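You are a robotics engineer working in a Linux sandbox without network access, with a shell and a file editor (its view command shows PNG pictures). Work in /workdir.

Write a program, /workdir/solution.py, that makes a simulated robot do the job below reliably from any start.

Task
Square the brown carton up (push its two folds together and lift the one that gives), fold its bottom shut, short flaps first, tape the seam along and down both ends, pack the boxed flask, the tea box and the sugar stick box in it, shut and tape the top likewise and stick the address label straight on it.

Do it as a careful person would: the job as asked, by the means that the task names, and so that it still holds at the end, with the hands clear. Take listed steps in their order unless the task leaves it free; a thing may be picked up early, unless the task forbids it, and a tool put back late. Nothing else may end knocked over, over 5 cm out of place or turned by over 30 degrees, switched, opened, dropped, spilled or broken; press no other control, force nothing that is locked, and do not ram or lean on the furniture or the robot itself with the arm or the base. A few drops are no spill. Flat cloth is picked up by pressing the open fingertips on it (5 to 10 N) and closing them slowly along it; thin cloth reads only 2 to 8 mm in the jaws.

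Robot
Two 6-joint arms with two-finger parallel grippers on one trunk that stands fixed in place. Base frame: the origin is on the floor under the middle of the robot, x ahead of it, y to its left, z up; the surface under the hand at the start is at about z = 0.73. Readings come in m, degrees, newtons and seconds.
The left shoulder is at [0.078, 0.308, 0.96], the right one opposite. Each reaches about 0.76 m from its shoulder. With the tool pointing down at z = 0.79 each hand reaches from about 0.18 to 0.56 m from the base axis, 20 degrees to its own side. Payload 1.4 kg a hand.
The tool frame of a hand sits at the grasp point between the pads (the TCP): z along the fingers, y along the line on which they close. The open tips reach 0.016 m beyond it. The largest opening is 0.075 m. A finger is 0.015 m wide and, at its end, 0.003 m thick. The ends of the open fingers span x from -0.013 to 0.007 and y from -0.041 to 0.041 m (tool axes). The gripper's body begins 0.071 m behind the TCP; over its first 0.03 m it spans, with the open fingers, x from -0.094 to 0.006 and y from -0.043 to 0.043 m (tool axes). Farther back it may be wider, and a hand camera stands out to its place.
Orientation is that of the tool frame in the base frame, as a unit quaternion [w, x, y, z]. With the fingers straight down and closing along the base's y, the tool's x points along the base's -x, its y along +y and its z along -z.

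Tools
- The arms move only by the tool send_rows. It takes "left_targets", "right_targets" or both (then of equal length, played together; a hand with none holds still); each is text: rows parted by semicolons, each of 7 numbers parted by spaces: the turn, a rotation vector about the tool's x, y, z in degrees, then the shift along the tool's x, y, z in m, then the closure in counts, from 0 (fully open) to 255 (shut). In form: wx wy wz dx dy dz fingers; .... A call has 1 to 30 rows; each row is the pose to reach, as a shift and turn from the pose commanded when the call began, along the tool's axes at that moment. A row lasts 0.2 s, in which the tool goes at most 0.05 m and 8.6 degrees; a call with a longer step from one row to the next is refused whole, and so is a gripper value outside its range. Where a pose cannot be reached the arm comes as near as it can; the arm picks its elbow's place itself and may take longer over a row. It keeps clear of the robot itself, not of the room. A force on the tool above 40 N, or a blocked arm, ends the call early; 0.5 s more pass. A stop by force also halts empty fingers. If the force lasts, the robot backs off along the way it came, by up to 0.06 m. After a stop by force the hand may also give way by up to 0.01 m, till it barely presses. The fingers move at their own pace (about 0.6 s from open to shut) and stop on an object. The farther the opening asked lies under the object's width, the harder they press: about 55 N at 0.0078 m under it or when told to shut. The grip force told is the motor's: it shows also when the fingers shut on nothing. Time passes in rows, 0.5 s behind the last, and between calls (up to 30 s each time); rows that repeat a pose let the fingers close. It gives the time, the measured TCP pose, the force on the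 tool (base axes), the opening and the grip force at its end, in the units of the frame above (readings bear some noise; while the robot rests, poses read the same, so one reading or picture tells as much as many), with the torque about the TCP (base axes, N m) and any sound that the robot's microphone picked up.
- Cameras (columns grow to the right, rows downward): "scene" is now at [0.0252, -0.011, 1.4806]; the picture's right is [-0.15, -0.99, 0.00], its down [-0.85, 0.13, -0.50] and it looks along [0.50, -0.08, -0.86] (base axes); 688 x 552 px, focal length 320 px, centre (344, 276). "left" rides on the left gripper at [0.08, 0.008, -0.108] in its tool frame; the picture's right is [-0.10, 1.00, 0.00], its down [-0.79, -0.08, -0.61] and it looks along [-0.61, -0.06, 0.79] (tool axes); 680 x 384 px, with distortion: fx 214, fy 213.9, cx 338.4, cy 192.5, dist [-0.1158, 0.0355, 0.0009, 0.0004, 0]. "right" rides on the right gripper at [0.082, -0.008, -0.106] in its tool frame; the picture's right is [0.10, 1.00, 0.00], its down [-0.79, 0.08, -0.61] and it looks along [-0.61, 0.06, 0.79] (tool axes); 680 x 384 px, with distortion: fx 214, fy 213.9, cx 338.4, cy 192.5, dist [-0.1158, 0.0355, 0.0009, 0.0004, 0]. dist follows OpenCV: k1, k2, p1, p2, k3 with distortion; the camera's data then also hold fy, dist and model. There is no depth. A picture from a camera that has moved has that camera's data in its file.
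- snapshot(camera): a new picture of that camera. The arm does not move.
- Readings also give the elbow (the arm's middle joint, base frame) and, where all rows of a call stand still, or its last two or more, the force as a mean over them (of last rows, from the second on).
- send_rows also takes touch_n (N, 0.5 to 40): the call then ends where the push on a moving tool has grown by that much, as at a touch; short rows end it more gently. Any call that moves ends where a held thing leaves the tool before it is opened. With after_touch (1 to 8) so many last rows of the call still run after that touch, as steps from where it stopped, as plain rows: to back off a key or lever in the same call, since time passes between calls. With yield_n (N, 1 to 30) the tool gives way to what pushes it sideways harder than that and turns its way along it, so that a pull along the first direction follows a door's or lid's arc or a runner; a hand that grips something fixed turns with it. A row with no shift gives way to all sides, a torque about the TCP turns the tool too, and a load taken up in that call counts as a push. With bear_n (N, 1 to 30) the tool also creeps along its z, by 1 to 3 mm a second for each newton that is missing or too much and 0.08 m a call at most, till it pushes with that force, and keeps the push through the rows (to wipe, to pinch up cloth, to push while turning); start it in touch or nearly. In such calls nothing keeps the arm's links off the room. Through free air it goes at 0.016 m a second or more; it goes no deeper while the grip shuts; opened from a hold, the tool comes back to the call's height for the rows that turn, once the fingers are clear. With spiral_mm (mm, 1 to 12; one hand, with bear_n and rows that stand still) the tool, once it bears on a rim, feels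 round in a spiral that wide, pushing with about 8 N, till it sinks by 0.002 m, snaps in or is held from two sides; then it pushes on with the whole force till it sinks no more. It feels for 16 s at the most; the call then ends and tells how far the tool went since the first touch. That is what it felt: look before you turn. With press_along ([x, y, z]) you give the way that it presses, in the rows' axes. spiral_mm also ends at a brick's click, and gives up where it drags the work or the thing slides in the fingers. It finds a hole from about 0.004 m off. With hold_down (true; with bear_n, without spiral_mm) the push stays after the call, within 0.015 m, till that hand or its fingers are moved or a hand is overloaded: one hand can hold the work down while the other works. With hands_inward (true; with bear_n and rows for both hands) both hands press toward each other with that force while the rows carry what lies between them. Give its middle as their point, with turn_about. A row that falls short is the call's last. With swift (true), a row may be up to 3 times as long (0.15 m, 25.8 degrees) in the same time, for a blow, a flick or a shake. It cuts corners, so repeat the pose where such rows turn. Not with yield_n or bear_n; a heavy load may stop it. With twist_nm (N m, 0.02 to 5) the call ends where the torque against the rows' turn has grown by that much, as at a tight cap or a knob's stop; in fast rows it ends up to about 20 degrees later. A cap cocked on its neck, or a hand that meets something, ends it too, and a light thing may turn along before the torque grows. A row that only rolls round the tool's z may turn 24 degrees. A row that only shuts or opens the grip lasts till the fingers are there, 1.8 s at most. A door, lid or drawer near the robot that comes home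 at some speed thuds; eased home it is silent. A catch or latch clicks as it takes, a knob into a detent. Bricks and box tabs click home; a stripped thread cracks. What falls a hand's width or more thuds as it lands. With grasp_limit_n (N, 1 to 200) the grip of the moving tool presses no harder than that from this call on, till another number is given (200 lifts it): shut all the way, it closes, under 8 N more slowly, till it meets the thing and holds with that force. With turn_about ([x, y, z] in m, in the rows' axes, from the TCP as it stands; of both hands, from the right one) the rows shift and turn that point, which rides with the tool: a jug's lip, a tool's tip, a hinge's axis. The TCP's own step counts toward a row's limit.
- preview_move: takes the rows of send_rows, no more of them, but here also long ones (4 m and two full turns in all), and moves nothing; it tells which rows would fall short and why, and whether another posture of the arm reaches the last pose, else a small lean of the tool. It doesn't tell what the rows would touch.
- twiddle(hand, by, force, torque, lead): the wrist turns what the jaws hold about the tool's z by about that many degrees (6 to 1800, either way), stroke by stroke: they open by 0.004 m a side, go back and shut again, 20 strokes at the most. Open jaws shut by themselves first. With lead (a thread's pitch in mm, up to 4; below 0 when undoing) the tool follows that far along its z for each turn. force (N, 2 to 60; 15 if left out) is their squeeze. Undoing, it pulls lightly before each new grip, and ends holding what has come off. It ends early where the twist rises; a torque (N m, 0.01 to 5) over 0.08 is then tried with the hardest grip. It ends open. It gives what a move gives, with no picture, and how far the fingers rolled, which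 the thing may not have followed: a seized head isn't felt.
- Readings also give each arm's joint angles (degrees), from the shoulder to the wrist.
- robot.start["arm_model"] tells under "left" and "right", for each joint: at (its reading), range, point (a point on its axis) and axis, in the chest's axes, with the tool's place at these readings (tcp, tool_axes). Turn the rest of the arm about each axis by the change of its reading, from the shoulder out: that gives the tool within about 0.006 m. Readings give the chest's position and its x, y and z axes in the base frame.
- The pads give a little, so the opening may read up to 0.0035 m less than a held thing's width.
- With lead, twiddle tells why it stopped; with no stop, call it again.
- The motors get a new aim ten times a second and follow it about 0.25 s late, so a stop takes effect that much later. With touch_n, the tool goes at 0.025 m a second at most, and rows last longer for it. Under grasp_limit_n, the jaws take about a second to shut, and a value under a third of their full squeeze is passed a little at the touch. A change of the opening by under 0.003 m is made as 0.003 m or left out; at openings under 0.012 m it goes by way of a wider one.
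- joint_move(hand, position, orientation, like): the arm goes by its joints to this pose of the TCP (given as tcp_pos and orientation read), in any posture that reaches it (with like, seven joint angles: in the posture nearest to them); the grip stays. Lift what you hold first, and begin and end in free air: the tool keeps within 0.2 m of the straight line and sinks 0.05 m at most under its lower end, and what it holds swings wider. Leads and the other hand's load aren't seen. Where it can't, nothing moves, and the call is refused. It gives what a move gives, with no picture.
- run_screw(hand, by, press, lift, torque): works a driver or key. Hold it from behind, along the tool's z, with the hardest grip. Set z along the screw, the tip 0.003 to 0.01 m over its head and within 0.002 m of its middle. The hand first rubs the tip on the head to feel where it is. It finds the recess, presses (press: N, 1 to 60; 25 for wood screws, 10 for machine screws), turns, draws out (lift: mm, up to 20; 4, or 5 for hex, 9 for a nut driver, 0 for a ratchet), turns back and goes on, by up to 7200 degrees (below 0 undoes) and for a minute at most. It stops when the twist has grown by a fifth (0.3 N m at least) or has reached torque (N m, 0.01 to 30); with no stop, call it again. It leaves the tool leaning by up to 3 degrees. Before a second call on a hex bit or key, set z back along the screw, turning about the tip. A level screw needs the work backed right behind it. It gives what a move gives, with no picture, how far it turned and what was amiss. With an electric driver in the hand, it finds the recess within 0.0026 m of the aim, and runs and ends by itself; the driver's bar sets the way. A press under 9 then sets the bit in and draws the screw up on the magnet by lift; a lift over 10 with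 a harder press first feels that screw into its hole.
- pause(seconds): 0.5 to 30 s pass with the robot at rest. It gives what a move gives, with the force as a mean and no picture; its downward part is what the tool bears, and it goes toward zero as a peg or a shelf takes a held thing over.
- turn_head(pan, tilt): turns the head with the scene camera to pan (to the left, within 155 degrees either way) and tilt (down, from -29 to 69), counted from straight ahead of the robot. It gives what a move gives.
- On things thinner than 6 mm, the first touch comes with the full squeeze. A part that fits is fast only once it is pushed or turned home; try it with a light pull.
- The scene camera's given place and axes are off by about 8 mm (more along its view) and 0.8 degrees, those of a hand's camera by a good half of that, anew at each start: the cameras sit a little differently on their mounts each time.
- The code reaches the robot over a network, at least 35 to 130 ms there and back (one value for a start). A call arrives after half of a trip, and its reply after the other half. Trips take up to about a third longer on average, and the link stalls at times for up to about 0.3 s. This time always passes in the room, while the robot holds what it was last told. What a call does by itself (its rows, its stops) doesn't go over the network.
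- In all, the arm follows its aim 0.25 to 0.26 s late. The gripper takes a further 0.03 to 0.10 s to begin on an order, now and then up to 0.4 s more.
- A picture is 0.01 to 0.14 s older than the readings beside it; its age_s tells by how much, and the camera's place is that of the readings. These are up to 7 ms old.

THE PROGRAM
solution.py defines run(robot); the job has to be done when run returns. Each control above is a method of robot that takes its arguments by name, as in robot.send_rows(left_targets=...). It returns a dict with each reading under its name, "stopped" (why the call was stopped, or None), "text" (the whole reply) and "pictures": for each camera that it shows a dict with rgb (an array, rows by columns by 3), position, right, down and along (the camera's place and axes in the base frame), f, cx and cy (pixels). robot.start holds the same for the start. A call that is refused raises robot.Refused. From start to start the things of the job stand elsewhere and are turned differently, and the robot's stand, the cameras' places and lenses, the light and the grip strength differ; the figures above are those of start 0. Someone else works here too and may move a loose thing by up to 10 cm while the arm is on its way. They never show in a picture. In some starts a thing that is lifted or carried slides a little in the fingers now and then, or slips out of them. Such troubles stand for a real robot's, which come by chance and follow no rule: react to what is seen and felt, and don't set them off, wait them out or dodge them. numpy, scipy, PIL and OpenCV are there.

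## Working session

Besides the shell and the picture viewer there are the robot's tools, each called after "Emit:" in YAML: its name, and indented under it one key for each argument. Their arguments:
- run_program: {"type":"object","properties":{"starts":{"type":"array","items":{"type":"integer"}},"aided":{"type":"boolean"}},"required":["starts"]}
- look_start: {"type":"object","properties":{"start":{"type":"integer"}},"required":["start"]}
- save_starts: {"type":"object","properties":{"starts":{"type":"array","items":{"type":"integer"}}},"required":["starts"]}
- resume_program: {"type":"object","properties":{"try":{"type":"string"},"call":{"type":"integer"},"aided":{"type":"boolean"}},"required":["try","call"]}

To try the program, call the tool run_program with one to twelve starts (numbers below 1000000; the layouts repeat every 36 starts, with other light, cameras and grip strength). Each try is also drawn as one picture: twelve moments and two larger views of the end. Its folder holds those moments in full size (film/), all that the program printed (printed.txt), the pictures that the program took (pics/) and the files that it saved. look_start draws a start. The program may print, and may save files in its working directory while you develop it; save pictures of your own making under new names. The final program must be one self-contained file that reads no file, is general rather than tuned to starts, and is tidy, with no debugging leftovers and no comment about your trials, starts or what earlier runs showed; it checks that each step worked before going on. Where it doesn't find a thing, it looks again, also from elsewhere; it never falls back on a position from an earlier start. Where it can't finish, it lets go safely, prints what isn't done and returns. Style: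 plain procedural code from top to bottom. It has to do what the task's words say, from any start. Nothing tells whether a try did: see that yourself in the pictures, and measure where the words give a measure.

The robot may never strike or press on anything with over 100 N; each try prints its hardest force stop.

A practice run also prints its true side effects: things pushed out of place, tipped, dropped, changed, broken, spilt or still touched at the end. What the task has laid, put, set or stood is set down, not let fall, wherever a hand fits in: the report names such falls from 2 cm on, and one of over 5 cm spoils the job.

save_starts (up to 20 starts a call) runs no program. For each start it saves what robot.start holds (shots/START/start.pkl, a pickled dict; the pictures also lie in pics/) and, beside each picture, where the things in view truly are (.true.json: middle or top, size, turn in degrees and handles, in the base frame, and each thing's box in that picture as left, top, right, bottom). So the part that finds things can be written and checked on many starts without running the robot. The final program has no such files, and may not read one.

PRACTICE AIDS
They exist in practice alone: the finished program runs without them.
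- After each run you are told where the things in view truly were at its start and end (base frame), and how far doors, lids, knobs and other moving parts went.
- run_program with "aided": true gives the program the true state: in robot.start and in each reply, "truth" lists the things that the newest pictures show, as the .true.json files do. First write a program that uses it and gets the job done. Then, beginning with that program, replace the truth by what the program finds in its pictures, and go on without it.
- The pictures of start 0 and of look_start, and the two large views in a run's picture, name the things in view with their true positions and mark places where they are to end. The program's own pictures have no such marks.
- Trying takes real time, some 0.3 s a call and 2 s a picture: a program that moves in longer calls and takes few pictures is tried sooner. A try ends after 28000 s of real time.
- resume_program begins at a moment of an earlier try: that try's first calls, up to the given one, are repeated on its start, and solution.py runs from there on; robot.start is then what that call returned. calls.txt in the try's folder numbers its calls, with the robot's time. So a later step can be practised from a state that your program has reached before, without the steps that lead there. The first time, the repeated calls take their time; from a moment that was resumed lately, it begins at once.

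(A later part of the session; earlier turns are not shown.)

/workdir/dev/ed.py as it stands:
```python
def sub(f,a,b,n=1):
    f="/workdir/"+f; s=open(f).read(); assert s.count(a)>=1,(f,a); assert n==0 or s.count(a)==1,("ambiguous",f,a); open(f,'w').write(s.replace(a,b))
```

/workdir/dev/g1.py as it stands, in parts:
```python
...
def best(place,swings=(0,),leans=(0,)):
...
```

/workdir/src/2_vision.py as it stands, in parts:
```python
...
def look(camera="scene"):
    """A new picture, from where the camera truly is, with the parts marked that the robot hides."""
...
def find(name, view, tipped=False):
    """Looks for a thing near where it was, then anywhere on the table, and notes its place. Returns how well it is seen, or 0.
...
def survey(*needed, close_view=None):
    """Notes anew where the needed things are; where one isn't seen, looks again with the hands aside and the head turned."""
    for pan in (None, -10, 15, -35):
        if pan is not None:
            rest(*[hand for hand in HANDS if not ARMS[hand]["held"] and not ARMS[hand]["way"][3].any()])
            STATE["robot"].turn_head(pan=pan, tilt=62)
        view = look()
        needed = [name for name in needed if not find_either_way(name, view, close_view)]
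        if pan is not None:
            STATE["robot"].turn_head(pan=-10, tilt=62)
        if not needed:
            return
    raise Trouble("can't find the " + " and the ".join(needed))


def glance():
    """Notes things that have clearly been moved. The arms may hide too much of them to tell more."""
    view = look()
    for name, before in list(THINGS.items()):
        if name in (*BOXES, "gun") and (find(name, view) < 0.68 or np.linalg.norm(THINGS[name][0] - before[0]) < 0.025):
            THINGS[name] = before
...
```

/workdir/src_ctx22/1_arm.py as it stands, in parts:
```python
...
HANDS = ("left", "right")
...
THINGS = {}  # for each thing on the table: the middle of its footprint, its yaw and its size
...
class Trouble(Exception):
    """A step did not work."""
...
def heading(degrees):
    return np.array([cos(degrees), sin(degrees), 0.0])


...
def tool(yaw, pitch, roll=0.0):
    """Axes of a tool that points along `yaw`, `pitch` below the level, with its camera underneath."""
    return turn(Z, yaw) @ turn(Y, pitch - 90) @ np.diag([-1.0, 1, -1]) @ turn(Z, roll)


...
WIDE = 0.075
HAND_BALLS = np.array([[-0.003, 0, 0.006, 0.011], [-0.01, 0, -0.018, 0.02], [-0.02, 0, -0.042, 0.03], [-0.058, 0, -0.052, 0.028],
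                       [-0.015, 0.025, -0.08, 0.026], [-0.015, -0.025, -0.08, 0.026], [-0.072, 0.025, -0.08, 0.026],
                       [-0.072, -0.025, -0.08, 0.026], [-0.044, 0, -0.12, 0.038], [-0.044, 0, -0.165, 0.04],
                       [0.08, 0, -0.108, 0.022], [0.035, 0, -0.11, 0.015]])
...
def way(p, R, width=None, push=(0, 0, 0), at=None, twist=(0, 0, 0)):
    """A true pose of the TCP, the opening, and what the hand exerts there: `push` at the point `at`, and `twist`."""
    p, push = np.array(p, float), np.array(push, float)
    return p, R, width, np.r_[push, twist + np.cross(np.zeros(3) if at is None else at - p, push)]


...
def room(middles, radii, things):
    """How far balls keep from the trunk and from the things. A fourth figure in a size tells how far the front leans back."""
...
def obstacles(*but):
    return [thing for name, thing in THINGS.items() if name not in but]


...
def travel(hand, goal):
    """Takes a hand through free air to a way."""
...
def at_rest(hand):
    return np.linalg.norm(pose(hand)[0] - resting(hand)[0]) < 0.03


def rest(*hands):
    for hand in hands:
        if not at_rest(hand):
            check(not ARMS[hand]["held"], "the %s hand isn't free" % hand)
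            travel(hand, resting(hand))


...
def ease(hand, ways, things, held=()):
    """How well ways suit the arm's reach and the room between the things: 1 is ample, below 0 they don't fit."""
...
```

```bash
cd /workdir && sed -n 1066,1420p solution.py
```

```text
def pick_up(hand, grasp, yaw):
    """Takes a thing, whose yaw is counted as `yaw`, and lifts it a little."""
    name = grasp[0]
    place = THINGS[name] = (THINGS[name][0], yaw, THINGS[name][2])
    hover = max(0.06, place[2][2] - grasp[1][2] + 0.025)
    travel(hand, over(grasp, place, hover, WIDE))
    view = look(hand)
    if find(name, view) and apart(place, THINGS[name]) < (0.022 if name == "gun" else 0.015):
        place = blend(place, (THINGS[name][0], yaw + wrap(THINGS[name][1] - yaw, 180)), 0 if name == "gun" else 0.6)
    else:
        rest(hand)
        survey(name, close_view=view)
        check(apart(place, THINGS[name]) < 0.012 and THINGS[name][2] == place[2], "the %s was moved" % name)
        travel(hand, over(grasp, place, hover, WIDE))
    move(hand, over(grasp, place, 0.04, WIDE), speed=0.06)
    trim(hand)
    move(hand, over(grasp, place, 0, WIDE), speed=0.06)
    if lag(hand)[2] > 0.006:
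        trim(hand)
        move(hand, over(grasp, place, 0, WIDE), speed=0.06)
    STATE["awkward"] = name if lag(hand)[2] > 0.01 else None
    check(not STATE["awkward"], "the fingers don't get down beside the " + name)
    move(hand, over(grasp, place, 0), grasp_limit_n=200 if name == "gun" else 14)
    check(opening(hand) > 0.015, "the %s isn't in the jaws" % name)
    length, width, height = THINGS.pop(name)[2]
    if name in BOXES and abs(opening(hand) + 0.001 - height) < abs(opening(hand) + 0.001 - width):
        width, height = height, width
    ARMS[hand].update(held=cover(grasp, (length, width, height)), grasp=grasp, source=(*place[:2], (length, width, height)))
    move(hand, over(grasp, place, 0.01, borne=1), hovering(hand, place), speed=0.08)
    glance()


def vacant(place, size):
    return all(gap((*place[:2], size), THINGS[name]) > 0.003 for name in BOXES if name in THINGS)


def put_down(hand, place):
    grasp = ARMS[hand]["grasp"]
    travel(hand, hovering(hand, place))
    glance()
    check(vacant(place, ARMS[hand]["source"][2]), "something lies where the %s is to go" % grasp[0])
    trim(hand)
    move(hand, over(grasp, place, 0.015, borne=1), speed=0.08)
    if lag(hand)[2] > 0.012:
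        move(hand, hovering(hand, place), speed=0.08)
        raise Trouble("the %s doesn't get down to the table" % grasp[0])
    move(hand, over(grasp, place, 0, borne=1), over(grasp, place, -0.004), speed=0.05)
    width = min(opening(hand) + 0.025, WIDE)
    ARMS[hand]["held"] = []
    THINGS[grasp[0]] = (*place[:2], ARMS[hand]["source"][2])
    move(hand, over(grasp, place, 0, width))
    move(hand, over(grasp, place, 0.07, width), speed=0.1)


def put_back(hand):
    """Sets down what a hand holds where it came from, or on the nearest free spot."""
    (centre, yaw, size), grasp, things = ARMS[hand]["source"], ARMS[hand]["grasp"], obstacles()
    spots = [(centre + distance * heading(angle), yaw + more) for distance in np.arange(0, 0.2, 0.03) for more in (0, -30, 30) for angle in range(0, 360, 45)]
    put_down(hand, max(spots, key=lambda spot: min(0.2, clear((*spot, np.minimum(size, (0.2, 0.1, 0.1))), things, 0.015) + 0.2, grasp_ease(hand, grasp, spot, things))))


def lay_flat(name):
    """Takes a box that stands on its end from the side, and lays it down."""
    centre, yaw, (*sides, length) = THINGS[name]
    things, high = obstacles(name), max(length / 2, 0.08)

    def grasp(quarters, pitch):
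        return name, np.array([0.006 - sides[quarters % 2] / 2, 0, high]), tool(0, pitch)

    def rating(option):
        hand, quarters, pitch = option
        return grasp_ease(hand, grasp(quarters, pitch), (centre, yaw + 90 * quarters), things) - pitch / 50 + 3 * SIDE[hand] * centre[1]

    hand, quarters, pitch = max(product(HANDS, range(4), (12, 20, 28)), key=rating)
    THINGS[name] = centre, yaw + 90 * quarters, (sides[quarters % 2], sides[1 - quarters % 2], length)
    pick_up(hand, grasp(quarters, pitch), THINGS[name][1])
    size = length, *sorted(sides, key=lambda side: abs(opening(hand) + 0.001 - side))
    lying = name, np.array([high - length / 2, 0, size[2] / 2 - grasp(quarters, pitch)[1][0]]), tool(0, pitch + 90)
    ARMS[hand].update(held=cover(lying, size), grasp=lying, source=(centre, yaw + 90 * quarters, size))
    put_back(hand)
    rest(hand)
    survey(name)


def let_go(hand):
    """Sets down what a hand holds, or opens it, and draws it back."""
    untrim(hand)
    if ARMS[hand]["held"] and opening(hand) > 0.015:
        put_back(hand)
    else:
        (p, R), width = pose(hand), min(opening(hand) + 0.015, WIDE)
        ARMS[hand]["held"] = []
        move(hand, *[way(p, R, width)] * 3, way(p - 0.06 * R[:, 2] + 0.02 * Z, R, width), speed=0.08)


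def gun_grasp(start, goal, things):
    """How well the gun can be carried from one place to another, and the best grasp for that."""
    best = -np.inf, None
    for axes in [tool(0, pitch) for pitch in (65, 55, 72, 45, 38)] + [tool(180, pitch) for pitch in (105, 90, 75)]:
        rating = min(grasp_ease("right", ("gun", HANDLE, axes), place, things) for place in (start, goal))
        if rating > best[0]:
            best = rating, ("gun", HANDLE, axes)
    return best


def leading(hold, part, turned, tip, width=0.0):
    """The right hand on the gun, which is part of the way to its working place, turned, and tipped over about its length.
    The hold is a spot on the gun, the end to which the hand points, and the hand's pitch, swing and lean."""
    (centre, yaw, _), (roll, droop), (spot, end, pitch, swing, lean) = THINGS["gun"], STATE["attitude"], hold
    grip = gun_frame((0, 0, 0), roll, droop)[1].T @ turn(Z, swing) @ turn(X, lean) @ tool(end, pitch)
    x = *(centre + part * (PLAN["gun"][0] + 0.04 * X - centre))[:2], yaw + turned
    middle, axes = gun_frame(x, roll + tip, np.interp(abs(tip), (0, 55, 84), (droop, 0, 19)))
    p, R = middle + axes @ spot, axes @ grip
    lowest = (p + R @ TIP)[2] - abs(R[2, 1]) * (width / 2 + 0.003)
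    return way(p + max(TABLE + 0.003 - lowest, 0) * Z, R, width)


def best_stroke():
    """The hold on the gun's handle or roller, and the stroke, that gain most. The hand may be askew, to reach further."""
    (centre, yaw, _), (roll, droop), things = THINGS["gun"], STATE["attitude"], obstacles("gun")
    middle, axes = gun_frame((0, 0, 0), roll, droop)
    parts = [middle - TABLE * Z + part @ axes.T for part in (ROLL, NOSE)]
    bulk = [(centre + turn(Z, yaw) @ (part.mean(0) * (1, 1, 0)), yaw, np.r_[np.ptp(part, axis=0)[:2], part[:, 2].max()] - 0.015) for part in parts]
    wanted = wrap(PLAN["gun"][1] - yaw)
    strokes = [(part, turned, 0) for part in (1, 0.6, 0.3) for turned in (part * wanted, part * (wanted - 360 * np.sign(wanted)), 0)
               if abs(turned) < 225 and abs(wrap(wanted - turned)) < abs(wanted) + 1]
    strokes += [(1, turned, {90: -55, 180: 84, 270: 55}[roll]) for turned in range(-175, 176, 25) if roll]
    spots = [(x, -0.018, 0) for x in (-0.075, -0.1, -0.13)] + [(0.1415, -0.0505, 0)]
    best = -np.inf, None, None
    for hold in product(spots, (0, 180), (42, 55, 70, 90, 105, 118), (0, -25, 25), (0, -25, 25, -48, 48)):
        roller = hold[0][0] > 0
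        askew = abs(hold[3]) + abs(hold[4]) + 30 * roller
        reach = min(ease("right", [leading(hold, 0, 0, 0, WIDE)], things + bulk[:2 - roller]), 0.5)
        for part, turned, tip in strokes:
            gain = 0.15 * part + (0.6 - abs(turned) / 500 if tip else 0.15 * bool(turned)) - askew / 100 - abs(hold[0][0])
            if reach + gain > best[0] and not (askew and tip or roller and turned):
                p, R = leading(hold, part, turned, tip)[:2]
                ways = [leading(hold, k * part, k * turned, 0) for k in (1, 0.5, 0.25, 0.75)]
                rating = min(reach, ease("right", ways + [way(p, R, 0.05), way(p - 0.07 * R[:, 2] + 0.02 * Z, R, 0.05)], things))
                best = max(best, (rating + gain, hold, (part, turned, tip)))
    check(best[0] > -2, "the gun lies out of reach")
    return best[1:]


def lead_gun():
    """Draws the gun over the table toward its working place, and there tips it on to its next side unless it lies flat."""
    hold, (part, turned, tip) = best_stroke()
    (p, R), steps = leading(hold, 0, 0, 0, WIDE)[:2], np.linspace(0.125, 1, 8)
    travel("right", way(p - 0.05 * R[:, 2] + 0.03 * Z, R, WIDE))
    move("right", way(p - 0.04 * R[:, 2], R), speed=0.08)
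    trim("right")
    move("right", way(p, R), speed=0.06)
    move("right", leading(hold, 0, 0, 0, 0.055), leading(hold, 0, 0, 0), speed=0.03, grasp_limit_n=15 if any(hold[3:]) or hold[0][0] > 0 else 200)
    move("right", *[leading(hold, k * part, k * turned, 0) for k in steps], *[leading(hold, part, turned, k * tip) for k in steps], speed=0.06, spin=25)
    width = min(opening("right") + 0.03, WIDE)
    p, R = leading(hold, part, turned, tip, width)[:2]
    THINGS["gun"] = blend(THINGS["gun"], PLAN["gun"], part)[0], THINGS["gun"][1] + turned, THINGS["gun"][2]
    move("right", *[way(p, R, width)] * 4, way(p - 0.08 * R[:, 2], R, width), speed=0.06)
    rest("right")


def shift_gun(goal):
    """Carries the gun to a place. If it lies too far out or not on its side plate, that is put right first."""
    for _ in range(8):
        rating, grasp = gun_grasp(THINGS["gun"], goal, obstacles("gun"))
        at_hand = apart(THINGS["gun"], PLAN["gun"]) < 0.07 and abs(wrap(THINGS["gun"][1] - PLAN["gun"][1])) < 90
        if STATE["attitude"] == ON_PLATE and (rating > 0.15 or at_hand):
            pick_up("right", grasp, THINGS["gun"][1])
            put_down("right", goal)
            rest("right")
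            survey("gun")
            return
        lead_gun()
        survey("gun")
    raise Trouble("the gun can't be laid flat within reach")


def towing(box, hold, up, width=0.0):
    """A hand from above on a standing flap. The hold is the flap's number, the place along it, and the hand's swing and pitch."""
    flap, along, swing, pitch = hold
    outward = box[1] + 90 * (flap + 1)
    R, tip = tool(outward + swing, pitch), box[0] + turn(Z, outward) @ [(0.1218, 0.0868)[flap % 2], along, up]
    return way(tip - R @ TIP, R, width)


def tow(place):
    """Draws the open carton by one of its flaps to a place, or as far toward it as one hold reaches."""
    start, things, goal = find_carton(), obstacles("carton"), on_rim(STATE["form"], place)

    def rating(option):
        hand, part, *hold = option
        return part + 0.2 * (hold[0] % 2) + min(0.6, ease(hand, [towing(box, hold, up, 0.05) for box in (start, blend(start, goal, part)) for up in (0.055, 0.12)], things))

    hand, part, *hold = max(product(HANDS, (1, 0.6), range(4), (0, -0.045, 0.045), (-90, 90), (75, 62, 90, 110, 125)), key=rating)
    goal = blend(start, goal, part)
    travel(hand, towing(start, hold, 0.125, 0.06))
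    confirm_carton()
    move(hand, towing(start, hold, 0.058, 0.06), speed=0.08)
    move(hand, towing(start, hold, 0.058), grasp_limit_n=40)
    check(opening(hand) > 0.0012, "a flap isn't in the jaws")
    move(hand, *[towing(blend(start, goal, part), hold, 0.06) for part in np.linspace(0.1, 1, 10)], speed=0.06, spin=20)
    note_carton(STATE["form"], goal)
    move(hand, *[towing(goal, hold, up, 0.04) for up in (0.06, 0.06, 0.06, 0.125)], speed=0.08)
    rest(hand)
    return find_carton()


def dragging(place, spot, rise=0.0, push=(0, 0, 0)):
    """Open fingertips on a spot of the carton's top: a point in the carton's frame, and the hand's swing."""
    *point, swing = spot
    R, tip = tool(place[1] + swing, 80), on_table(*place[0][:2]) + turn(Z, place[1]) @ point + rise * Z
    return way(tip - R @ TIP, R, WIDE, push, tip)


def drag(start, goal, spots, press):
    """Slides the carton over the table with fingertips pressed on each hand's spot. Only two hands can turn it."""
    def through(*stages, speed):
        follow({hand: [dragging(blend(start, goal, part), spot, rise, press * (0.45 * pull * pulls[hand] - down * Z))
                       for part, rise, down, pull in stages] for hand, spot in spots.items()}, speed=speed, spin=20)

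    goal, pulls = blend(start, goal, 1 + min(0.4, 0.02 / len(spots) / apart(start, goal))), {}
    for hand, spot in spots.items():
        shift = dragging(goal, spot)[0] - dragging(start, spot)[0]
        pulls[hand] = shift / max(np.linalg.norm(shift), 0.02)
        travel(hand, dragging(start, spot, 0.05))
    confirm_carton()
    through((0, 0.015, 0, 0), speed=0.08)
    trim(*spots)
    through((0, 0, 0, 0), (0, 0, 1, 0), speed=0.05)
    through(*[(part, 0, 1, 1) for part in (0, 0.25, 0.5, 0.75, 1)], speed=0.06)
    through((1, 0, 1, 0), (1, 0, 0, 0), (1, 0.06, 0, 0), speed=0.08)


def slide_to(goal):
    """Slides the shut carton to a place, unless it is near enough, and returns how it then stands."""
    box = find_carton(SHUT)
    for _ in range(3):
        if apart(box, (goal[0], box[1])) > 0.02:
            ends, spots = (box, (goal[0], box[1])), [(-0.6 * off, off, RIM[STATE["form"]] + 0.004, 0) for off in (0, 0.03, 0.06, 0.09)]
            spot = max(spots, key=lambda option: min(ease("right", [dragging(end, option, 0.06) for end in ends], obstacles("carton")), 0.3))
            drag(*ends, {"right": spot}, 8)
            note_carton(STATE["form"], (goal[0], box[1]), SHUT)
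            rest("right")
            box = find_carton(SHUT)
    return box


# ---------------------------------------------------------------- squaring and turning the carton

# The flat carton gives only to a push right at the level of its creases. Each hand gets an edge of a fingertip to that
# level by standing its other finger on the table.
SPAN = 0.41
LEFT_EDGE = np.array([0, -0.003, 0.016])
RIGHT_EDGE = np.array([0, 0.0128, 0.016])
FOR_TURNING = {"left": (-0.035, 0.16, 0.008, -50), "right": (0, -0.08, 0.013, 0)}
FOR_SLIDING = {"right": (0, 0, 0.012, 0)}
SKID = {"lying": (0.018, -0.01, 0), "on end": (-0.014, 0, 0)}  # how far a carton slides, ahead and to the left, as it comes to stand


def at_left_fold(flat, out=0.0, rise=0.0, push=0.0, down=0.0):
    centre, yaw = flat[:2]
    v, R = heading(yaw + 90), tool(yaw - 68, 50, -90)
    edge = centre + (SPAN / 2 + out) * v + (0.0037 + rise) * Z
    return way(edge - R @ LEFT_EDGE, R, 0, -push * v - down * Z, edge)


def at_right_fold(flat, span, tilt, push=0.0, down=0.0, rise=0.0):
    """The finger's edge `span` from the left fold, on a line tilted up from the table, pushing toward that fold."""
    centre, yaw = flat[:2]
    v, R = heading(yaw + 90), tool(yaw + 68, 67, 90)
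    edge = centre + (SPAN / 2 - span * cos(tilt)) * v + (0.01 + span * sin(tilt) + rise) * Z
    return way(edge - R @ RIGHT_EDGE, R, 0.019, push * (cos(tilt) * v - sin(tilt) * Z) - down * Z, edge)


def opened_to(flat, angle):
    """The side of the right hand's shut fingers leads the lifted fold to where the walls stand at this angle."""
    centre, yaw = flat[:2]
    v, lean = heading(yaw + 90), np.interp(angle, (60, 105, 125), (5, 33, 40))
    across, up = 0.237 + 0.167 * cos(angle), 0.167 * sin(angle)
    slope = np.interp(angle, (90, 120), (np.degrees(np.arctan2(up, across)), 85))
    R = turn(Z, yaw) @ turn(X, -lean) @ turn(Y, -np.interp(lean, (20, 40), (8, 22))) @ tool(0, 90)
    point = centre + (SPAN / 2 - across) * v + (0.008 + up) * Z
    return way(point - R @ [0, 0.007, 0.006], R, 0, 3 * (cos(slope) * v - sin(slope) * Z), point)


def tube_of(flat):
    return flat[0] + 0.1 * heading(flat[1] + 90), flat[1]


def turning_ease(places, things):
    return min(ease(hand, [dragging(place, spot, rise) for place in places for rise in (0, 0.06)], things) for hand, spot in FOR_TURNING.items())


def squaring_zone(flat):
    return flat[0] + 0.055 * heading(flat[1] + 90), flat[1], (0.273, SPAN + 0.11, 0.18)


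def squaring_ratings(things):
    """What a place for squaring is rated by: the room for the carton, for each hand, and for standing it up afterwards."""
    def pushed(place):
        return place[0] + 0.018 * heading(place[1] + 90), place[1]

    def left(flat):
        return [at_left_fold(flat, 0, 0, 6, 5), at_left_fold(flat, 0.07, 0.06), at_left_fold(flat, 0.14, 0.18)]

    def right(flat):
        return [at_right_fold(flat, SPAN + 0.035, 0), at_right_fold(flat, SPAN, 20, 18), opened_to(flat, 105), opened_to(flat, 145)]

    return (lambda place: clear(squaring_zone(place), things, 0.08),
            lambda place: ease("left", left(pushed(place)), things), lambda place: ease("right", right(pushed(place)), things),
            lambda place: standing_ease("lying", tube_of(place), PLAN["shut bottom up"], things)[0])


def pop_open(flat):
    """Pushes the two folds together and lifts the right one till the walls part.
    Returns where the carton then lies, and how far out the left hand stands."""
    yaw, v = flat[1], heading(flat[1] + 90)
    flat, clear_of = (flat[0] + 0.018 * v, yaw), SPAN + 0.035
    travel("left", at_left_fold(flat, 0, 0.06))
    travel("right", at_right_fold(flat, clear_of, 0, rise=0.06))
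    confirm_carton()
    follow({"left": [at_left_fold(flat, 0, 0.015)], "right": [at_right_fold(flat, clear_of, 0, rise=0.015)]}, speed=0.1, grasp_limit_n=200)
    trim(*HANDS)
    follow({"left": [at_left_fold(flat), at_left_fold(flat, down=5)],
            "right": [at_right_fold(flat, clear_of, 0), at_right_fold(flat, clear_of, 0, down=2.5)]}, speed=0.04)
    rise = lag("right")[2]
    move("right", at_right_fold(flat, SPAN, 0, 1, 0.5, rise), at_right_fold(flat, SPAN, 0, 8, 1, rise), speed=0.04)
    fold = point_of("right", RIGHT_EDGE) + SPAN * v
    out = (point_of("left", LEFT_EDGE) - fold) @ v
    check(-0.015 < out < 0.025, "the fingers aren't at the folds")
    flat = (flat[0] + ((fold - flat[0]) @ v - SPAN / 2) * v, yaw)
    follow({"left": [at_left_fold(flat, out, 0, 3, 5)] * 4, "right": [at_right_fold(flat, SPAN, tilt, 9, -0.5) for tilt in (2, 8, 14, 20)]}, speed=0.1)
    for push in range(11, 28, 2):
        follow({"left": [at_left_fold(flat, out, 0, 0.4 * push, 4)] * 6, "right": [at_right_fold(flat, SPAN, 20, push, -0.5)] * 6}, speed=0.08)
        if np.linalg.norm(point_of("right", RIGHT_EDGE) - fold) < SPAN - 0.02:
            return flat, out
    follow({"left": [at_left_fold(flat, out, 0, 2, 4)] * 3, "right": [at_right_fold(flat, SPAN, tilt, 7) for tilt in (20, 10, 0)]}, speed=0.1)
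    raise Trouble("the folds don't give")


def over_fold(flat, out, first):
    """Leads the lifted fold on from the angle `first` to well past square, so that it springs back to about square."""
    angles = np.linspace(first, 102, 6)
    follow({"left": [at_left_fold(flat, out, 0, 2, 3)] * 6, "right": [opened_to(flat, angle) for angle in angles]}, speed=0.06)
    move("left", at_left_fold(flat, out + 0.003), at_left_fold(flat, 0.07, 0.06), at_left_fold(flat, 0.14, 0.18))
    THINGS.pop("flat", None)
    note_carton("lying", (flat[0] + 0.085 * heading(flat[1] + 90), flat[1]))
    move("right", *[opened_to(flat, angle) for angle in (*range(115, 146, 10), 145, *range(140, 80, -10))], speed=0.06)
    p, R = pose("right")
    move("right", way(p - 0.05 * heading(flat[1] + 90) + 0.05 * Z, R), speed=0.08)
    rest(*HANDS)
    recognise_carton()


def slide_flat(goal, spots):
```

```bash
cd /workdir && grep -n "^def \|^# ---" solution.py | sed -n 1,75p | tr '\n' ';'; echo; sed -n '/^def packing_yaw/,/^# ----/p' solution.py | head -130; sed -n '/^def stand_upright/,/^def /p;/^def pack(/,/^def /p' solution.py; sed -n 300,345p solution.py
```

```text
31:def check(worked, complaint):;36:# ---------------------------------------------------------------- geometry;38:def cos(degrees):;42:def sin(degrees):;46:def heading(degrees):;50:def wrap(degrees, period=360):;54:def turn(axis, degrees):;61:def rotvec(axes):;65:def tool(yaw, pitch, roll=0.0):;70:def on_table(x, y):;74:def block(centre, size):;78:def posed(parts, x, y, yaw):;83:def blend(one, other, part):;88:def apart(one, other):;93:def gap(one, other):;101:# ---------------------------------------------------------------- the arms;117:def root(hand):;121:def forward(hand, q):;133:def inverse(hand, p, R):;152:def spare(hand, q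):;157:def wind_up(hand, q, wrench):;171:def way(p, R, width=None, push=(0, 0, 0), at=None, twist=(0, 0, 0)):;177:def read_pose(hand):;182:def joints(hand):;187:def pose(hand):;192:def point_of(hand, spot):;197:def lag(hand):;202:def skew(hand):;207:def opening(hand):;211:def command(hand, p, R, wrench):;219:def trim(*hands):;226:def untrim(*hands):;231:def rows_for(paths, speed, spin):;247:def follow(paths, speed=0.2, spin=40.0, **options):;274:def settle(hand):;284:def gone_limp(hand):;291:def resume_after_stop(moving):;302:def move(hand, *path, **options):;306:def both(*makers, **options):;310:def body(hand, q, width, held):;321:def present_body(hand):;325:def room(middles, radii, things):;337:def obstacles(*but):;341:def route(hand, start, end):;396:def travel(hand, goal):;418:def resting(hand):;423:def at_rest(hand):;427:def rest(*hands):;434:def arms_apart(left, right):;444:def ease(hand, ways, things, held=()):;457:# ---------------------------------------------------------------- pictures;471:def project(view, points):;476:def on_level(view, pixels, z):;481:def corrected(view, error):;486:def carried(view, old, new):;492:def develop(picture, camera):;509:def look(camera="scene"):;529:def distance(view, colour):;533:def tinted(view, colour):;543:def without_print(evidence, width):;553:def in_front(view, points):;557:def outline(view, parts):;565:def edge_points(view, parts, evidence, reach):;591:def fit(scenes, guess, spread, reaches=(10, 6, 3, 2)):;614:def climb(view, model, evidence, guess, spread):;638:def locate(view, model, evidence, guesses, spread):;652:def share(pixels, region):;657:def blobs(view, evidence, z, count=2):;666:# ---------------------------------------------------------------- the things;682:def shape(name, view):;707:def gun_frame(x, roll, droop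):;713:def hub_missed(view, x, attitude):;721:def locate_gun(view, warm):;742:def find(name, view, tipped=False):;769:def find_either_way(name, view, close_view):;
def packing_yaw(name, things):
    """How well the left hand can take a box for packing, and the box's yaw counted from the end that suits."""
    centre, yaw, _ = things[name]
    others = [thing for other, thing in things.items() if other != name]
    return max((grasp_ease("left", packing_grasp(name), (centre, turned), others), turned) for turned in (wrap(yaw), wrap(yaw + 180)))


def in_carton(grasp, size, place, along, across, rise, tilt, width=0.0, borne=1.0):
    """A box whose middle is over this place in the carton, and its lowest edge `rise` over the floor."""
    axes = turn(Z, place[1] - 90) @ turn(X, tilt)
    low = size[1] / 2 * sin(abs(tilt)) + size[2] / 2 * cos(tilt)
    middle = on_table(*place[0][:2]) + turn(Z, place[1]) @ [across, -along, 0.0075 + low + rise]
    return holding(grasp, middle - axes[:, 2] * size[2] / 2, axes, width, borne)


def packing_ease(place, things):
    ways = []
    for name, (ahead, along, (_, _, across), tilt) in LANES.items():
        size = BOXES[name][0]
        grasp = (name, np.array([ahead, 0, size[2]]), tool(0, 55))
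        ways += [in_carton(grasp, size, place, along, 0, 0.21, 0), in_carton(grasp, size, place, along, across, 0, tilt)]
    return ease("left", ways, things)


def pack(name):
    prepare(name)
    if name in DONE:
        return
    for _ in range(2):
        if packing_ease(THINGS["carton"], obstacles("carton")) < 0 and apart(THINGS["carton"], PLAN["pack"]) > 0.03:
            tow(PLAN["pack"])
    grasp, (_, along, (first, pushed, last), tilt) = packing_grasp(name), LANES[name]
    pick_up("left", grasp, packing_yaw(name, THINGS)[1])
    place, size = find_carton(), ARMS["left"]["source"][2]

    def at(*stage):
        return in_carton(grasp, size, place, along, *stage)

    travel("left", at(0, 0.225, 0))
    confirm_carton()
    move("left", at(0, 0.2, 0), speed=0.06)
    trim("left")
    try:
        move("left", at(0, 0.13, 0), at(first / 2, 0.09, tilt / 2), speed=0.08)
        for nearer in (0, 0.012, 0.024):
            move("left", at(first - nearer, 0.06, tilt), at(first - nearer, 0.01, tilt), speed=0.06)
            if lag("left")[2] < 0.018:
                break
        move("left", at(pushed - nearer, 0.01, tilt), at(last - nearer, 0.006, tilt), speed=0.05)
        last -= nearer
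        move("left", at(last, -0.004, tilt, 0, 0), speed=0.04)
        check(lag("left")[2] < 0.032, "the %s doesn't get down into the carton" % name)
        width = opening("left") + 0.007
        ARMS["left"]["held"] = []
        move("left", *[at(last, 0, tilt, width, 0)] * 3, at(last - 0.04 * sin(tilt), 0.04, tilt, width, 0), speed=0.05)
    finally:
        width = 0.0 if ARMS["left"]["held"] else 0.04
        if width:
            DONE.add(name)
        move("left", at(0, 0.1, 0, width, 0), at(0, 0.22, 0, width, 0), speed=0.12)
    rest("left")


# ---------------------------------------------------------------- the label
def stand_upright():
    prepare()
    stand_up((PLAN["pack"][0], PLAN["pack"][1] - 90))


# ---------------------------------------------------------------- folding the flaps

# A `box` is the middle of the standing carton's rim and its yaw. Places on it are counted along the seam toward the hand's
# own end, across it toward the far wall, and up from the rim.
LAST = 72  # the angle to which a pinched long flap is folded
HOLD = 19  # the force that keeps the flaps shut and the carton in place


def at_box(hand, box, place, toe, lean, spin=0, width=0.0, spot=(0.003, 0, 0.016), push=(0, 0, 0), twist=0.0):
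def pack(name):
    prepare(name)
    if name in DONE:
        return
    for _ in range(2):
        if packing_ease(THINGS["carton"], obstacles("carton")) < 0 and apart(THINGS["carton"], PLAN["pack"]) > 0.03:
            tow(PLAN["pack"])
    grasp, (_, along, (first, pushed, last), tilt) = packing_grasp(name), LANES[name]
    pick_up("left", grasp, packing_yaw(name, THINGS)[1])
    place, size = find_carton(), ARMS["left"]["source"][2]

    def at(*stage):
        return in_carton(grasp, size, place, along, *stage)

    travel("left", at(0, 0.225, 0))
    confirm_carton()
    move("left", at(0, 0.2, 0), speed=0.06)
    trim("left")
    try:
        move("left", at(0, 0.13, 0), at(first / 2, 0.09, tilt / 2), speed=0.08)
        for nearer in (0, 0.012, 0.024):
            move("left", at(first - nearer, 0.06, tilt), at(first - nearer, 0.01, tilt), speed=0.06)
            if lag("left")[2] < 0.018:
                break
        move("left", at(pushed - nearer, 0.01, tilt), at(last - nearer, 0.006, tilt), speed=0.05)
        last -= nearer
        move("left", at(last, -0.004, tilt, 0, 0), speed=0.04)
        check(lag("left")[2] < 0.032, "the %s doesn't get down into the carton" % name)
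        width = opening("left") + 0.007
        ARMS["left"]["held"] = []
        move("left", *[at(last, 0, tilt, width, 0)] * 3, at(last - 0.04 * sin(tilt), 0.04, tilt, width, 0), speed=0.05)
    finally:
        width = 0.0 if ARMS["left"]["held"] else 0.04
        if width:
            DONE.add(name)
        move("left", at(0, 0.1, 0, width, 0), at(0, 0.22, 0, width, 0), speed=0.12)
    rest("left")


# ---------------------------------------------------------------- the label

def pinching(tip, yaw, pitch, width=0.0):


def move(hand, *path, **options):
    follow({hand: path}, **options)


def both(*makers, **options):
    follow({hand: [make(hand) for make in makers] for hand in HANDS}, **options)


def body(hand, q, width, held):
    """Middles and radii of balls that cover the forearm, the hand and what it holds."""
    (_, elbow, wrist, centre, tcp), R = forward(hand, q)
    ahead = np.cross(centre - wrist, turn(Z, -SIDE[hand] * np.transpose(q)[0]) @ Y)
    spread = np.array([0, width / 2, 0, 0])
    balls = np.vstack([HAND_BALLS[:3] + spread, HAND_BALLS[:3] - spread, HAND_BALLS[3:], *held])
    arm = [np.linspace(elbow, wrist, 6, axis=-2), np.linspace(centre, centre + 0.6 * ahead, 2, axis=-2)]
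    middles = np.concatenate(arm + [tcp[..., None, :] + balls[:, :3] @ np.swapaxes(R, -1, -2)], axis=-2)
    return middles, np.r_[np.full(8, 0.042), balls[:, 3]]


def present_body(hand):
    return body(hand, joints(hand), opening(hand), ARMS[hand]["held"])


def room(middles, radii, things):
    """How far balls keep from the trunk and from the things. A fourth figure in a size tells how far the front leans back."""
    gaps = []
    for centre, yaw, size in TRUNK + list(things):
        local = (middles - centre) @ turn(Z, yaw)
        d = np.abs(local) - np.multiply(size[:3], (0.5, 0.5, 1))
        gaps.append(np.linalg.norm(np.maximum(d, 0), axis=-1) + np.minimum(d.max(-1), 0))
        if len(size) > 3:
            gaps[-1] = np.maximum(gaps[-1], (local + size[0] / 2 * X) @ (sin(size[3]) * Z - cos(size[3]) * X))
    return (np.min(gaps, axis=0) - radii).min(-1)


def obstacles(*but):
    return [thing for name, thing in THINGS.items() if name not in but]


def route(hand, start, end):
    """Joint angles to pass so that the arm keeps clear of the table, the things and the other arm, with its wrist ahead of its shoulder."""
    others, sizes = present_body("left" if hand == "right" else "right")
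    things, ends = obstacles(), np.array([start, end])
```

```bash
cd /workdir && sed -n 65,72p solution.py; sed -n 101,116p solution.py; sed -n 171,176p solution.py; sed -n 396,470p solution.py; sed -n '/^def clear/,/^def /p' solution.py; grep -n "def survey" src/*.py; grep -n "" runs/133_start146/calls.txt | sed -n 262,282p | cut -c1-150; cat dev/mk.py
```

```text
def tool(yaw, pitch, roll=0.0):
    """Axes of a tool that points along `yaw`, `pitch` below the level, with its camera underneath."""
    return turn(Z, yaw) @ turn(Y, pitch - 90) @ np.diag([-1.0, 1, -1]) @ turn(Z, roll)


def on_table(x, y):
    return np.array([x, y, TABLE])

# ---------------------------------------------------------------- the arms

LIMITS = np.array([[-148, 173], [-88, 118], [2, 175], [-88, 88], [2, 178], [-118, 118]], float)
SAFE_LIMITS = LIMITS + [[0, 0], [0, 0], [18, 0], [0, 0], [0, 0], [0, 0]]
STIFFNESS = np.array([80.0, 80, 80, 10, 10, 10])
FELL_SHORT = " hand out of reach, approached as far as the arm can"
TIP = np.array([0, 0, 0.016])
WIDE = 0.075
HAND_BALLS = np.array([[-0.003, 0, 0.006, 0.011], [-0.01, 0, -0.018, 0.02], [-0.02, 0, -0.042, 0.03], [-0.058, 0, -0.052, 0.028],
                       [-0.015, 0.025, -0.08, 0.026], [-0.015, -0.025, -0.08, 0.026], [-0.072, 0.025, -0.08, 0.026],
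                       [-0.072, -0.025, -0.08, 0.026], [-0.044, 0, -0.12, 0.038], [-0.044, 0, -0.165, 0.04],
                       [0.08, 0, -0.108, 0.022], [0.035, 0, -0.11, 0.015]])
TRUNK = [(on_table(0.04, 0), 0, (0.256, 0.86, 0.14)), (on_table(0, 0), 0, (0.14, 0.14, 0.8)),
         (on_table(0.06, 0.3), 0, (0.1, 0.1, 0.28)), (on_table(0.06, -0.3), 0, (0.1, 0.1, 0.28))]


def way(p, R, width=None, push=(0, 0, 0), at=None, twist=(0, 0, 0)):
    """A true pose of the TCP, the opening, and what the hand exerts there: `push` at the point `at`, and `twist`."""
    p, push = np.array(p, float), np.array(push, float)
    return p, R, width, np.r_[push, twist + np.cross(np.zeros(3) if at is None else at - p, push)]


def travel(hand, goal):
    """Takes a hand through free air to a way."""
    p, R, width, wrench = ARMS[hand]["way"]
    if goal[2] is not None:
        width = goal[2]
        ARMS[hand]["way"] = p, R, width, wrench
    q = [inverse(hand, p, R)[0]]
    for via in route(hand, q[0], inverse(hand, *goal[:2])[0]):
        q += list(np.linspace(q[-1], via, int(np.abs(via - q[-1]).max() * 2) + 2)[1:])
    points, axes = forward(hand, np.array(q))
    steps = np.maximum(np.linalg.norm(np.diff(points[4], axis=0), axis=1) / 0.036,
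                       np.linalg.norm(rotvec(np.swapaxes(axes[:-1], 1, 2) @ axes[1:]), axis=1) / 7.2)
    rows = np.flatnonzero(np.diff(np.floor(np.cumsum(steps)))) + 1
    untrim(hand)
    settle(hand)
    move(hand, *[(points[4][i], axes[i], width, wrench) for i in rows], goal, speed=0.23, spin=42)
    if np.linalg.norm(lag(hand)) > 0.04:
        ARMS[hand].update(way=way(*pose(hand), width), aim=read_pose(hand), adrift=True)
        raise Trouble("the %s hand doesn't get there" % hand)
    settle(hand)


def resting(hand):
    """A way aside, out of the scene camera's view of the table."""
    return way([0.2, 0.56 * SIDE[hand], 1.02], tool(45 * SIDE[hand], 70), WIDE)


def at_rest(hand):
    return np.linalg.norm(pose(hand)[0] - resting(hand)[0]) < 0.03


def rest(*hands):
    for hand in hands:
        if not at_rest(hand):
            check(not ARMS[hand]["held"], "the %s hand isn't free" % hand)
            travel(hand, resting(hand))


def arms_apart(left, right):
    """How far the arms keep from each other in the postures that they are sent to for these ways."""
    bodies = []
    for hand, (p, R, width, wrench) in zip(HANDS, (left, right)):
        q = inverse(hand, p, R)[0]
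        bodies.append(body(hand, q + wind_up(hand, q, wrench), width, ()))
    (middles, radii), (others, sizes) = bodies
    return (np.linalg.norm(middles[:, None] - others, axis=-1) - radii[:, None] - sizes).min()


def ease(hand, ways, things, held=()):
    """How well ways suit the arm's reach and the room between the things: 1 is ample, below 0 they don't fit."""
    worst = 1.0
    for p, R, width, wrench in ways:
        q, margin = inverse(hand, p, R)
        if margin < -10:
            return margin / 10
        middles, radii = body(hand, q, width, held)
        camera = (p + R @ HAND_BALLS[10, :3])[2] - HAND_BALLS[10, 3] - TABLE
        worst = min(worst, margin / 10, spare(hand, q + wind_up(hand, q, wrench)) / 10, min(room(middles, radii, things), camera) / 0.02)
    return worst


# ---------------------------------------------------------------- pictures

# Colours are logarithms of red/green and blue/green, counted from the table's.
NEUTRAL = (0.18, -0.13)
BROWN = (0.38, -0.43)
ORANGE = (0.6, -0.83)
PLATE = block((0.039, 0, 0.87), (0.238, 0.856, 0))
FINGERS = [np.array(part) / 1000 for part in (
    [[5.6, -38.3, 16], [4.2, -41.2, 16], [-6.1, -37.5, 13.6], [-39.5, -37.5, -32.6], [7, -43.9, -12.8]],
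    [[-39.5, -37.5, -32.6], [7, -43.9, -12.8], [7, -64.1, -61.7]],
    [[5, 37.7, 16], [4.8, 40.1, 16], [-7.4, 37.5, 14.9], [-39.7, 37.5, -36], [7, 43.9, -13.2]],
    [[-39.7, 37.5, -36], [7, 43.9, -13.2], [7, 59.4, -50.5], [7, 59.5, -70]])]


def clear(thing, things, overhang):
    """How well a footprint keeps off the things and on the table, on the scale of `ease`."""
    corners = posed([block(0, thing[2])], *thing[0][:2], thing[1])[0]
    near, left = STATE["edges"]
    return min(corners[:, 0].min() - near + overhang, left - corners[:, 1].max() + overhang, *[gap(thing, other) for other in things]) / 0.02


def choose(stage, x, y, yaw, turns, *ratings, span=0.12, step=0.02):
src/2_vision.py:337:def survey(*needed, close_view=None):
262:262 482.1 s send_rows
263:263 482.9 s send_rows
264:264 485.7 s send_rows
265:265 487.7 s send_rows
266:266 491.1 s send_rows
267:267 495.9 s send_rows
268:268 496.0 s snapshot
269:269 497.0 s snapshot
270:270 497.2 s snapshot
271:271 498.4 s turn_head
272:272 498.5 s snapshot
273:273 499.7 s turn_head
274:274 501.1 s turn_head
275:275 501.2 s snapshot
276:276 502.6 s turn_head
277:277 504.0 s turn_head
278:278 504.1 s snapshot
279:279 505.6 s turn_head
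280:280 505.7 s snapshot
281:281 506.7 s snapshot
282:282 506.8 s snapshot
#!/usr/bin/env python3
"""mk.py [until=N] [snap=f1,f2] [resume=RUN:CALL] [ex=file] [clean] -> solution.py"""
import sys, glob, base64, zlib, py_compile
a = dict(x.split("=", 1) if "=" in x else (x, 1) for x in sys.argv[1:])
s = "".join(open(f).read() for f in sorted(glob.glob("/workdir/src/[0-9]_*.py")))
if "clean" not in a:
    res = None
    s = s.replace("            PLAN[stage], score = place, value - cost\n", "            PLAN[stage], score = place, value - cost\n            STATE.setdefault('scores', {})[stage] = value\n")
    if "resume" in a:
        run, call = a["resume"].split(":")
        res = (int(call), base64.b64encode(zlib.compress(open(f"/workdir/runs/{run}/dbg/ck_{call}.pkl", "rb").read())).decode())
    s += "\nTRIES, UNTIL, SNAP, KEEP, RESUME = %d, %d, %r, True, %r\n" % (int(a.get("tries", 6)), int(a.get("until", 99)), a.get("snap", "").split(","), res)
    s += open("/workdir/dev/overlay.py").read()
    if "ex" in a: s += open("/workdir/dev/" + a["ex"]).read()
open("/workdir/solution.py", "w").write(s); py_compile.compile("/workdir/solution.py", doraise=True)
```

```bash
cd /workdir/dev && python3 - <<'E'
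from ed import sub
sub("src/2_vision.py",'''def survey(*needed, close_view=None):
    """Notes anew where the needed things are; where one isn't seen, looks again with the hands aside and the head turned."""
''','''def peer_at(spots):
    """Pictures of spots on the table, each taken past the carton by the free hand that gets there best."""
    for spot in spots:
        def rating(option):
            hand, above = option
            sight = np.linspace(spot + 0.06 * Z, above[0] + above[1] @ HAND_BALLS[10, :3], 8)
            return min(ease(hand, [above], obstacles()), 0.5) + min(room(sight, 0, [THINGS["carton"]]), 0.02)

        options = [(hand, way(spot + rise * Z, tool(yaw, pitch), WIDE)) for hand in HANDS if at_rest(hand)
                   for rise in (0.2, 0.24, 0.15) for pitch in (65, 80, 50, 35) for yaw in range(-90, 91, 30)]
        hand, above = best = max(options, key=rating)
        if rating(best) > 0:
            travel(hand, above)
            view = look(hand)
            rest(hand)
            yield view


def survey(*needed, close_view=None):
    """Notes anew where the needed things are. Where one isn't seen, looks again with the hands aside and the head turned,
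    and then with a hand's camera at where it was, behind the carton and into it."""
''')
sub("src/2_vision.py",'''        if not needed:
            return
    raise Trouble("can't find the "''','''        if not needed:
            return
    if "carton" in THINGS and any(map(at_rest, HANDS)):
        centre = THINGS["carton"][0]
        behind = centre + 0.22 * heading(np.degrees(np.arctan2(centre[1], centre[0])))
        for view in peer_at([THINGS[name][0] for name in needed if name in THINGS] + [behind, centre]):
            needed = [name for name in needed if not find(name, view)]
            if not needed:
                return
    raise Trouble("can't find the "''')
E
cd .. && python3 dev/unused.py; python3 dev/mk.py tries=9; grep -n "def at_rest" -A3 src/*.py | head; sed -n 1,80p dev/overlay.py
```

```text
unused function run
undefined set()
src/1_arm.py:423:def at_rest(hand):
src/1_arm.py-424-    return np.linalg.norm(pose(hand)[0] - resting(hand)[0]) < 0.03
src/1_arm.py-425-
src/1_arm.py-426-


# ================================================================ debug overlay
import sys, os, pickle, time, traceback, base64, zlib
DBG = {"calls": 0, "truth": {}, "told": {}, "ang": "", "n": 0}
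LOGF = open("log.txt", "w")
os.makedirs("dbg", exist_ok=True)
NAMES = {"boxed flask": "flask", "tea box": "tea", "sugar stick box": "sugar", "red tape gun": "gun", "label feeder": "feeder", "address label": "label",
         "brown carton": "C", "brown carton inside": "in"}


def log(*words):
    LOGF.write(("%d %.0fs " % (DBG["calls"], STATE["last"]["time_s"] if "last" in STATE else 0)) + " ".join(str(w) for w in words).replace(", ", ",") + "\n")
    LOGF.flush()


def mm(v):
    return (np.asarray(v) * 1000).round().astype(int).tolist()


class Spy:
    def __init__(s, robot):
        s.robot, s.start, s.Refused = robot, robot.start, robot.Refused
        s.note(robot.start)

    def note(s, r):
        for t in r.get("truth", []) or []:
            DBG["truth"][NAMES.get(t["name"], t["name"].replace("brown carton ", ""))] = dict(t, call=DBG["calls"])

    def __getattr__(s, name):
        def call(**k):
            DBG["calls"] += 1
            r = getattr(s.robot, name)(**k)
            s.note(r)
            for key in r:
                if "out of reach" in key:
                    log("SHORT", where(), key[:5], r[key][:110])
            if r.get("heard"):
                DBG["heard"] = DBG.get("heard", "") + " " + str(r["heard"])
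            if name == "snapshot":
                DBG["pic"] = r["pictures"][k["camera"]]
                if KEEP:
                    cv2.imwrite("dbg/%03d_%s_%s.jpg" % (DBG["calls"], k["camera"], DBG.get("tag") or where().split(":")[0]), np.asarray(DBG["pic"]["rgb"])[:, :, ::-1], [1, 92])
            return r
        return call


def where():
    f = sys._getframe(1)
    while f.f_code.co_name in ("move", "both", "travel", "rest", "roll", "follow", "call", "look", "logged", "snap", "survey", "find_carton", "find", "check", "accept_carton", "glance", "__getattr__") and f.f_back:
        f = f.f_back
    return "%s:%d" % (f.f_code.co_name, f.f_lineno)


def changes():
    s, T = "", DBG["truth"]
    for n, t in T.items():
        if "now" in t or t["call"] != DBG["calls"] or (n == "C" and "in" in T and T["in"]["call"] == DBG["calls"] and STATE["form"] in RIM):
            continue
        v = np.r_[np.array(t.get("centre", t.get("top"))) * 1000, t.get("yaw", 0), t.get("tilt", 0)]
        if n == "in" and STATE["form"] not in RIM:
            continue
        if n in DBG["told"] and np.abs(v - DBG["told"][n]).max() > 3.5:
            s += " %s=%s" % (n, v.round().astype(int).tolist())
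        if n not in DBG["told"] or np.abs(v - DBG["told"][n]).max() > 3.5:
            DBG["told"][n] = v
    for n, t in sorted(T.items()):
        if "now" in t and n not in ("back wall", "right wall") and t["call"] == DBG["calls"]:
            k = ("k" if "back" in n else n[0]) + n.split()[1][0]
            if abs(t["now"] - DBG["told"].get(k, 0)) > 2.5:
                DBG["told"][k] = t["now"]
                s += " %s=%d" % (k, t["now"])
    return s


def snap(camera="scene", tag=None):
    DBG["tag"] = tag
    STATE["robot"].snapshot(camera=camera)
    DBG["tag"] = None
```

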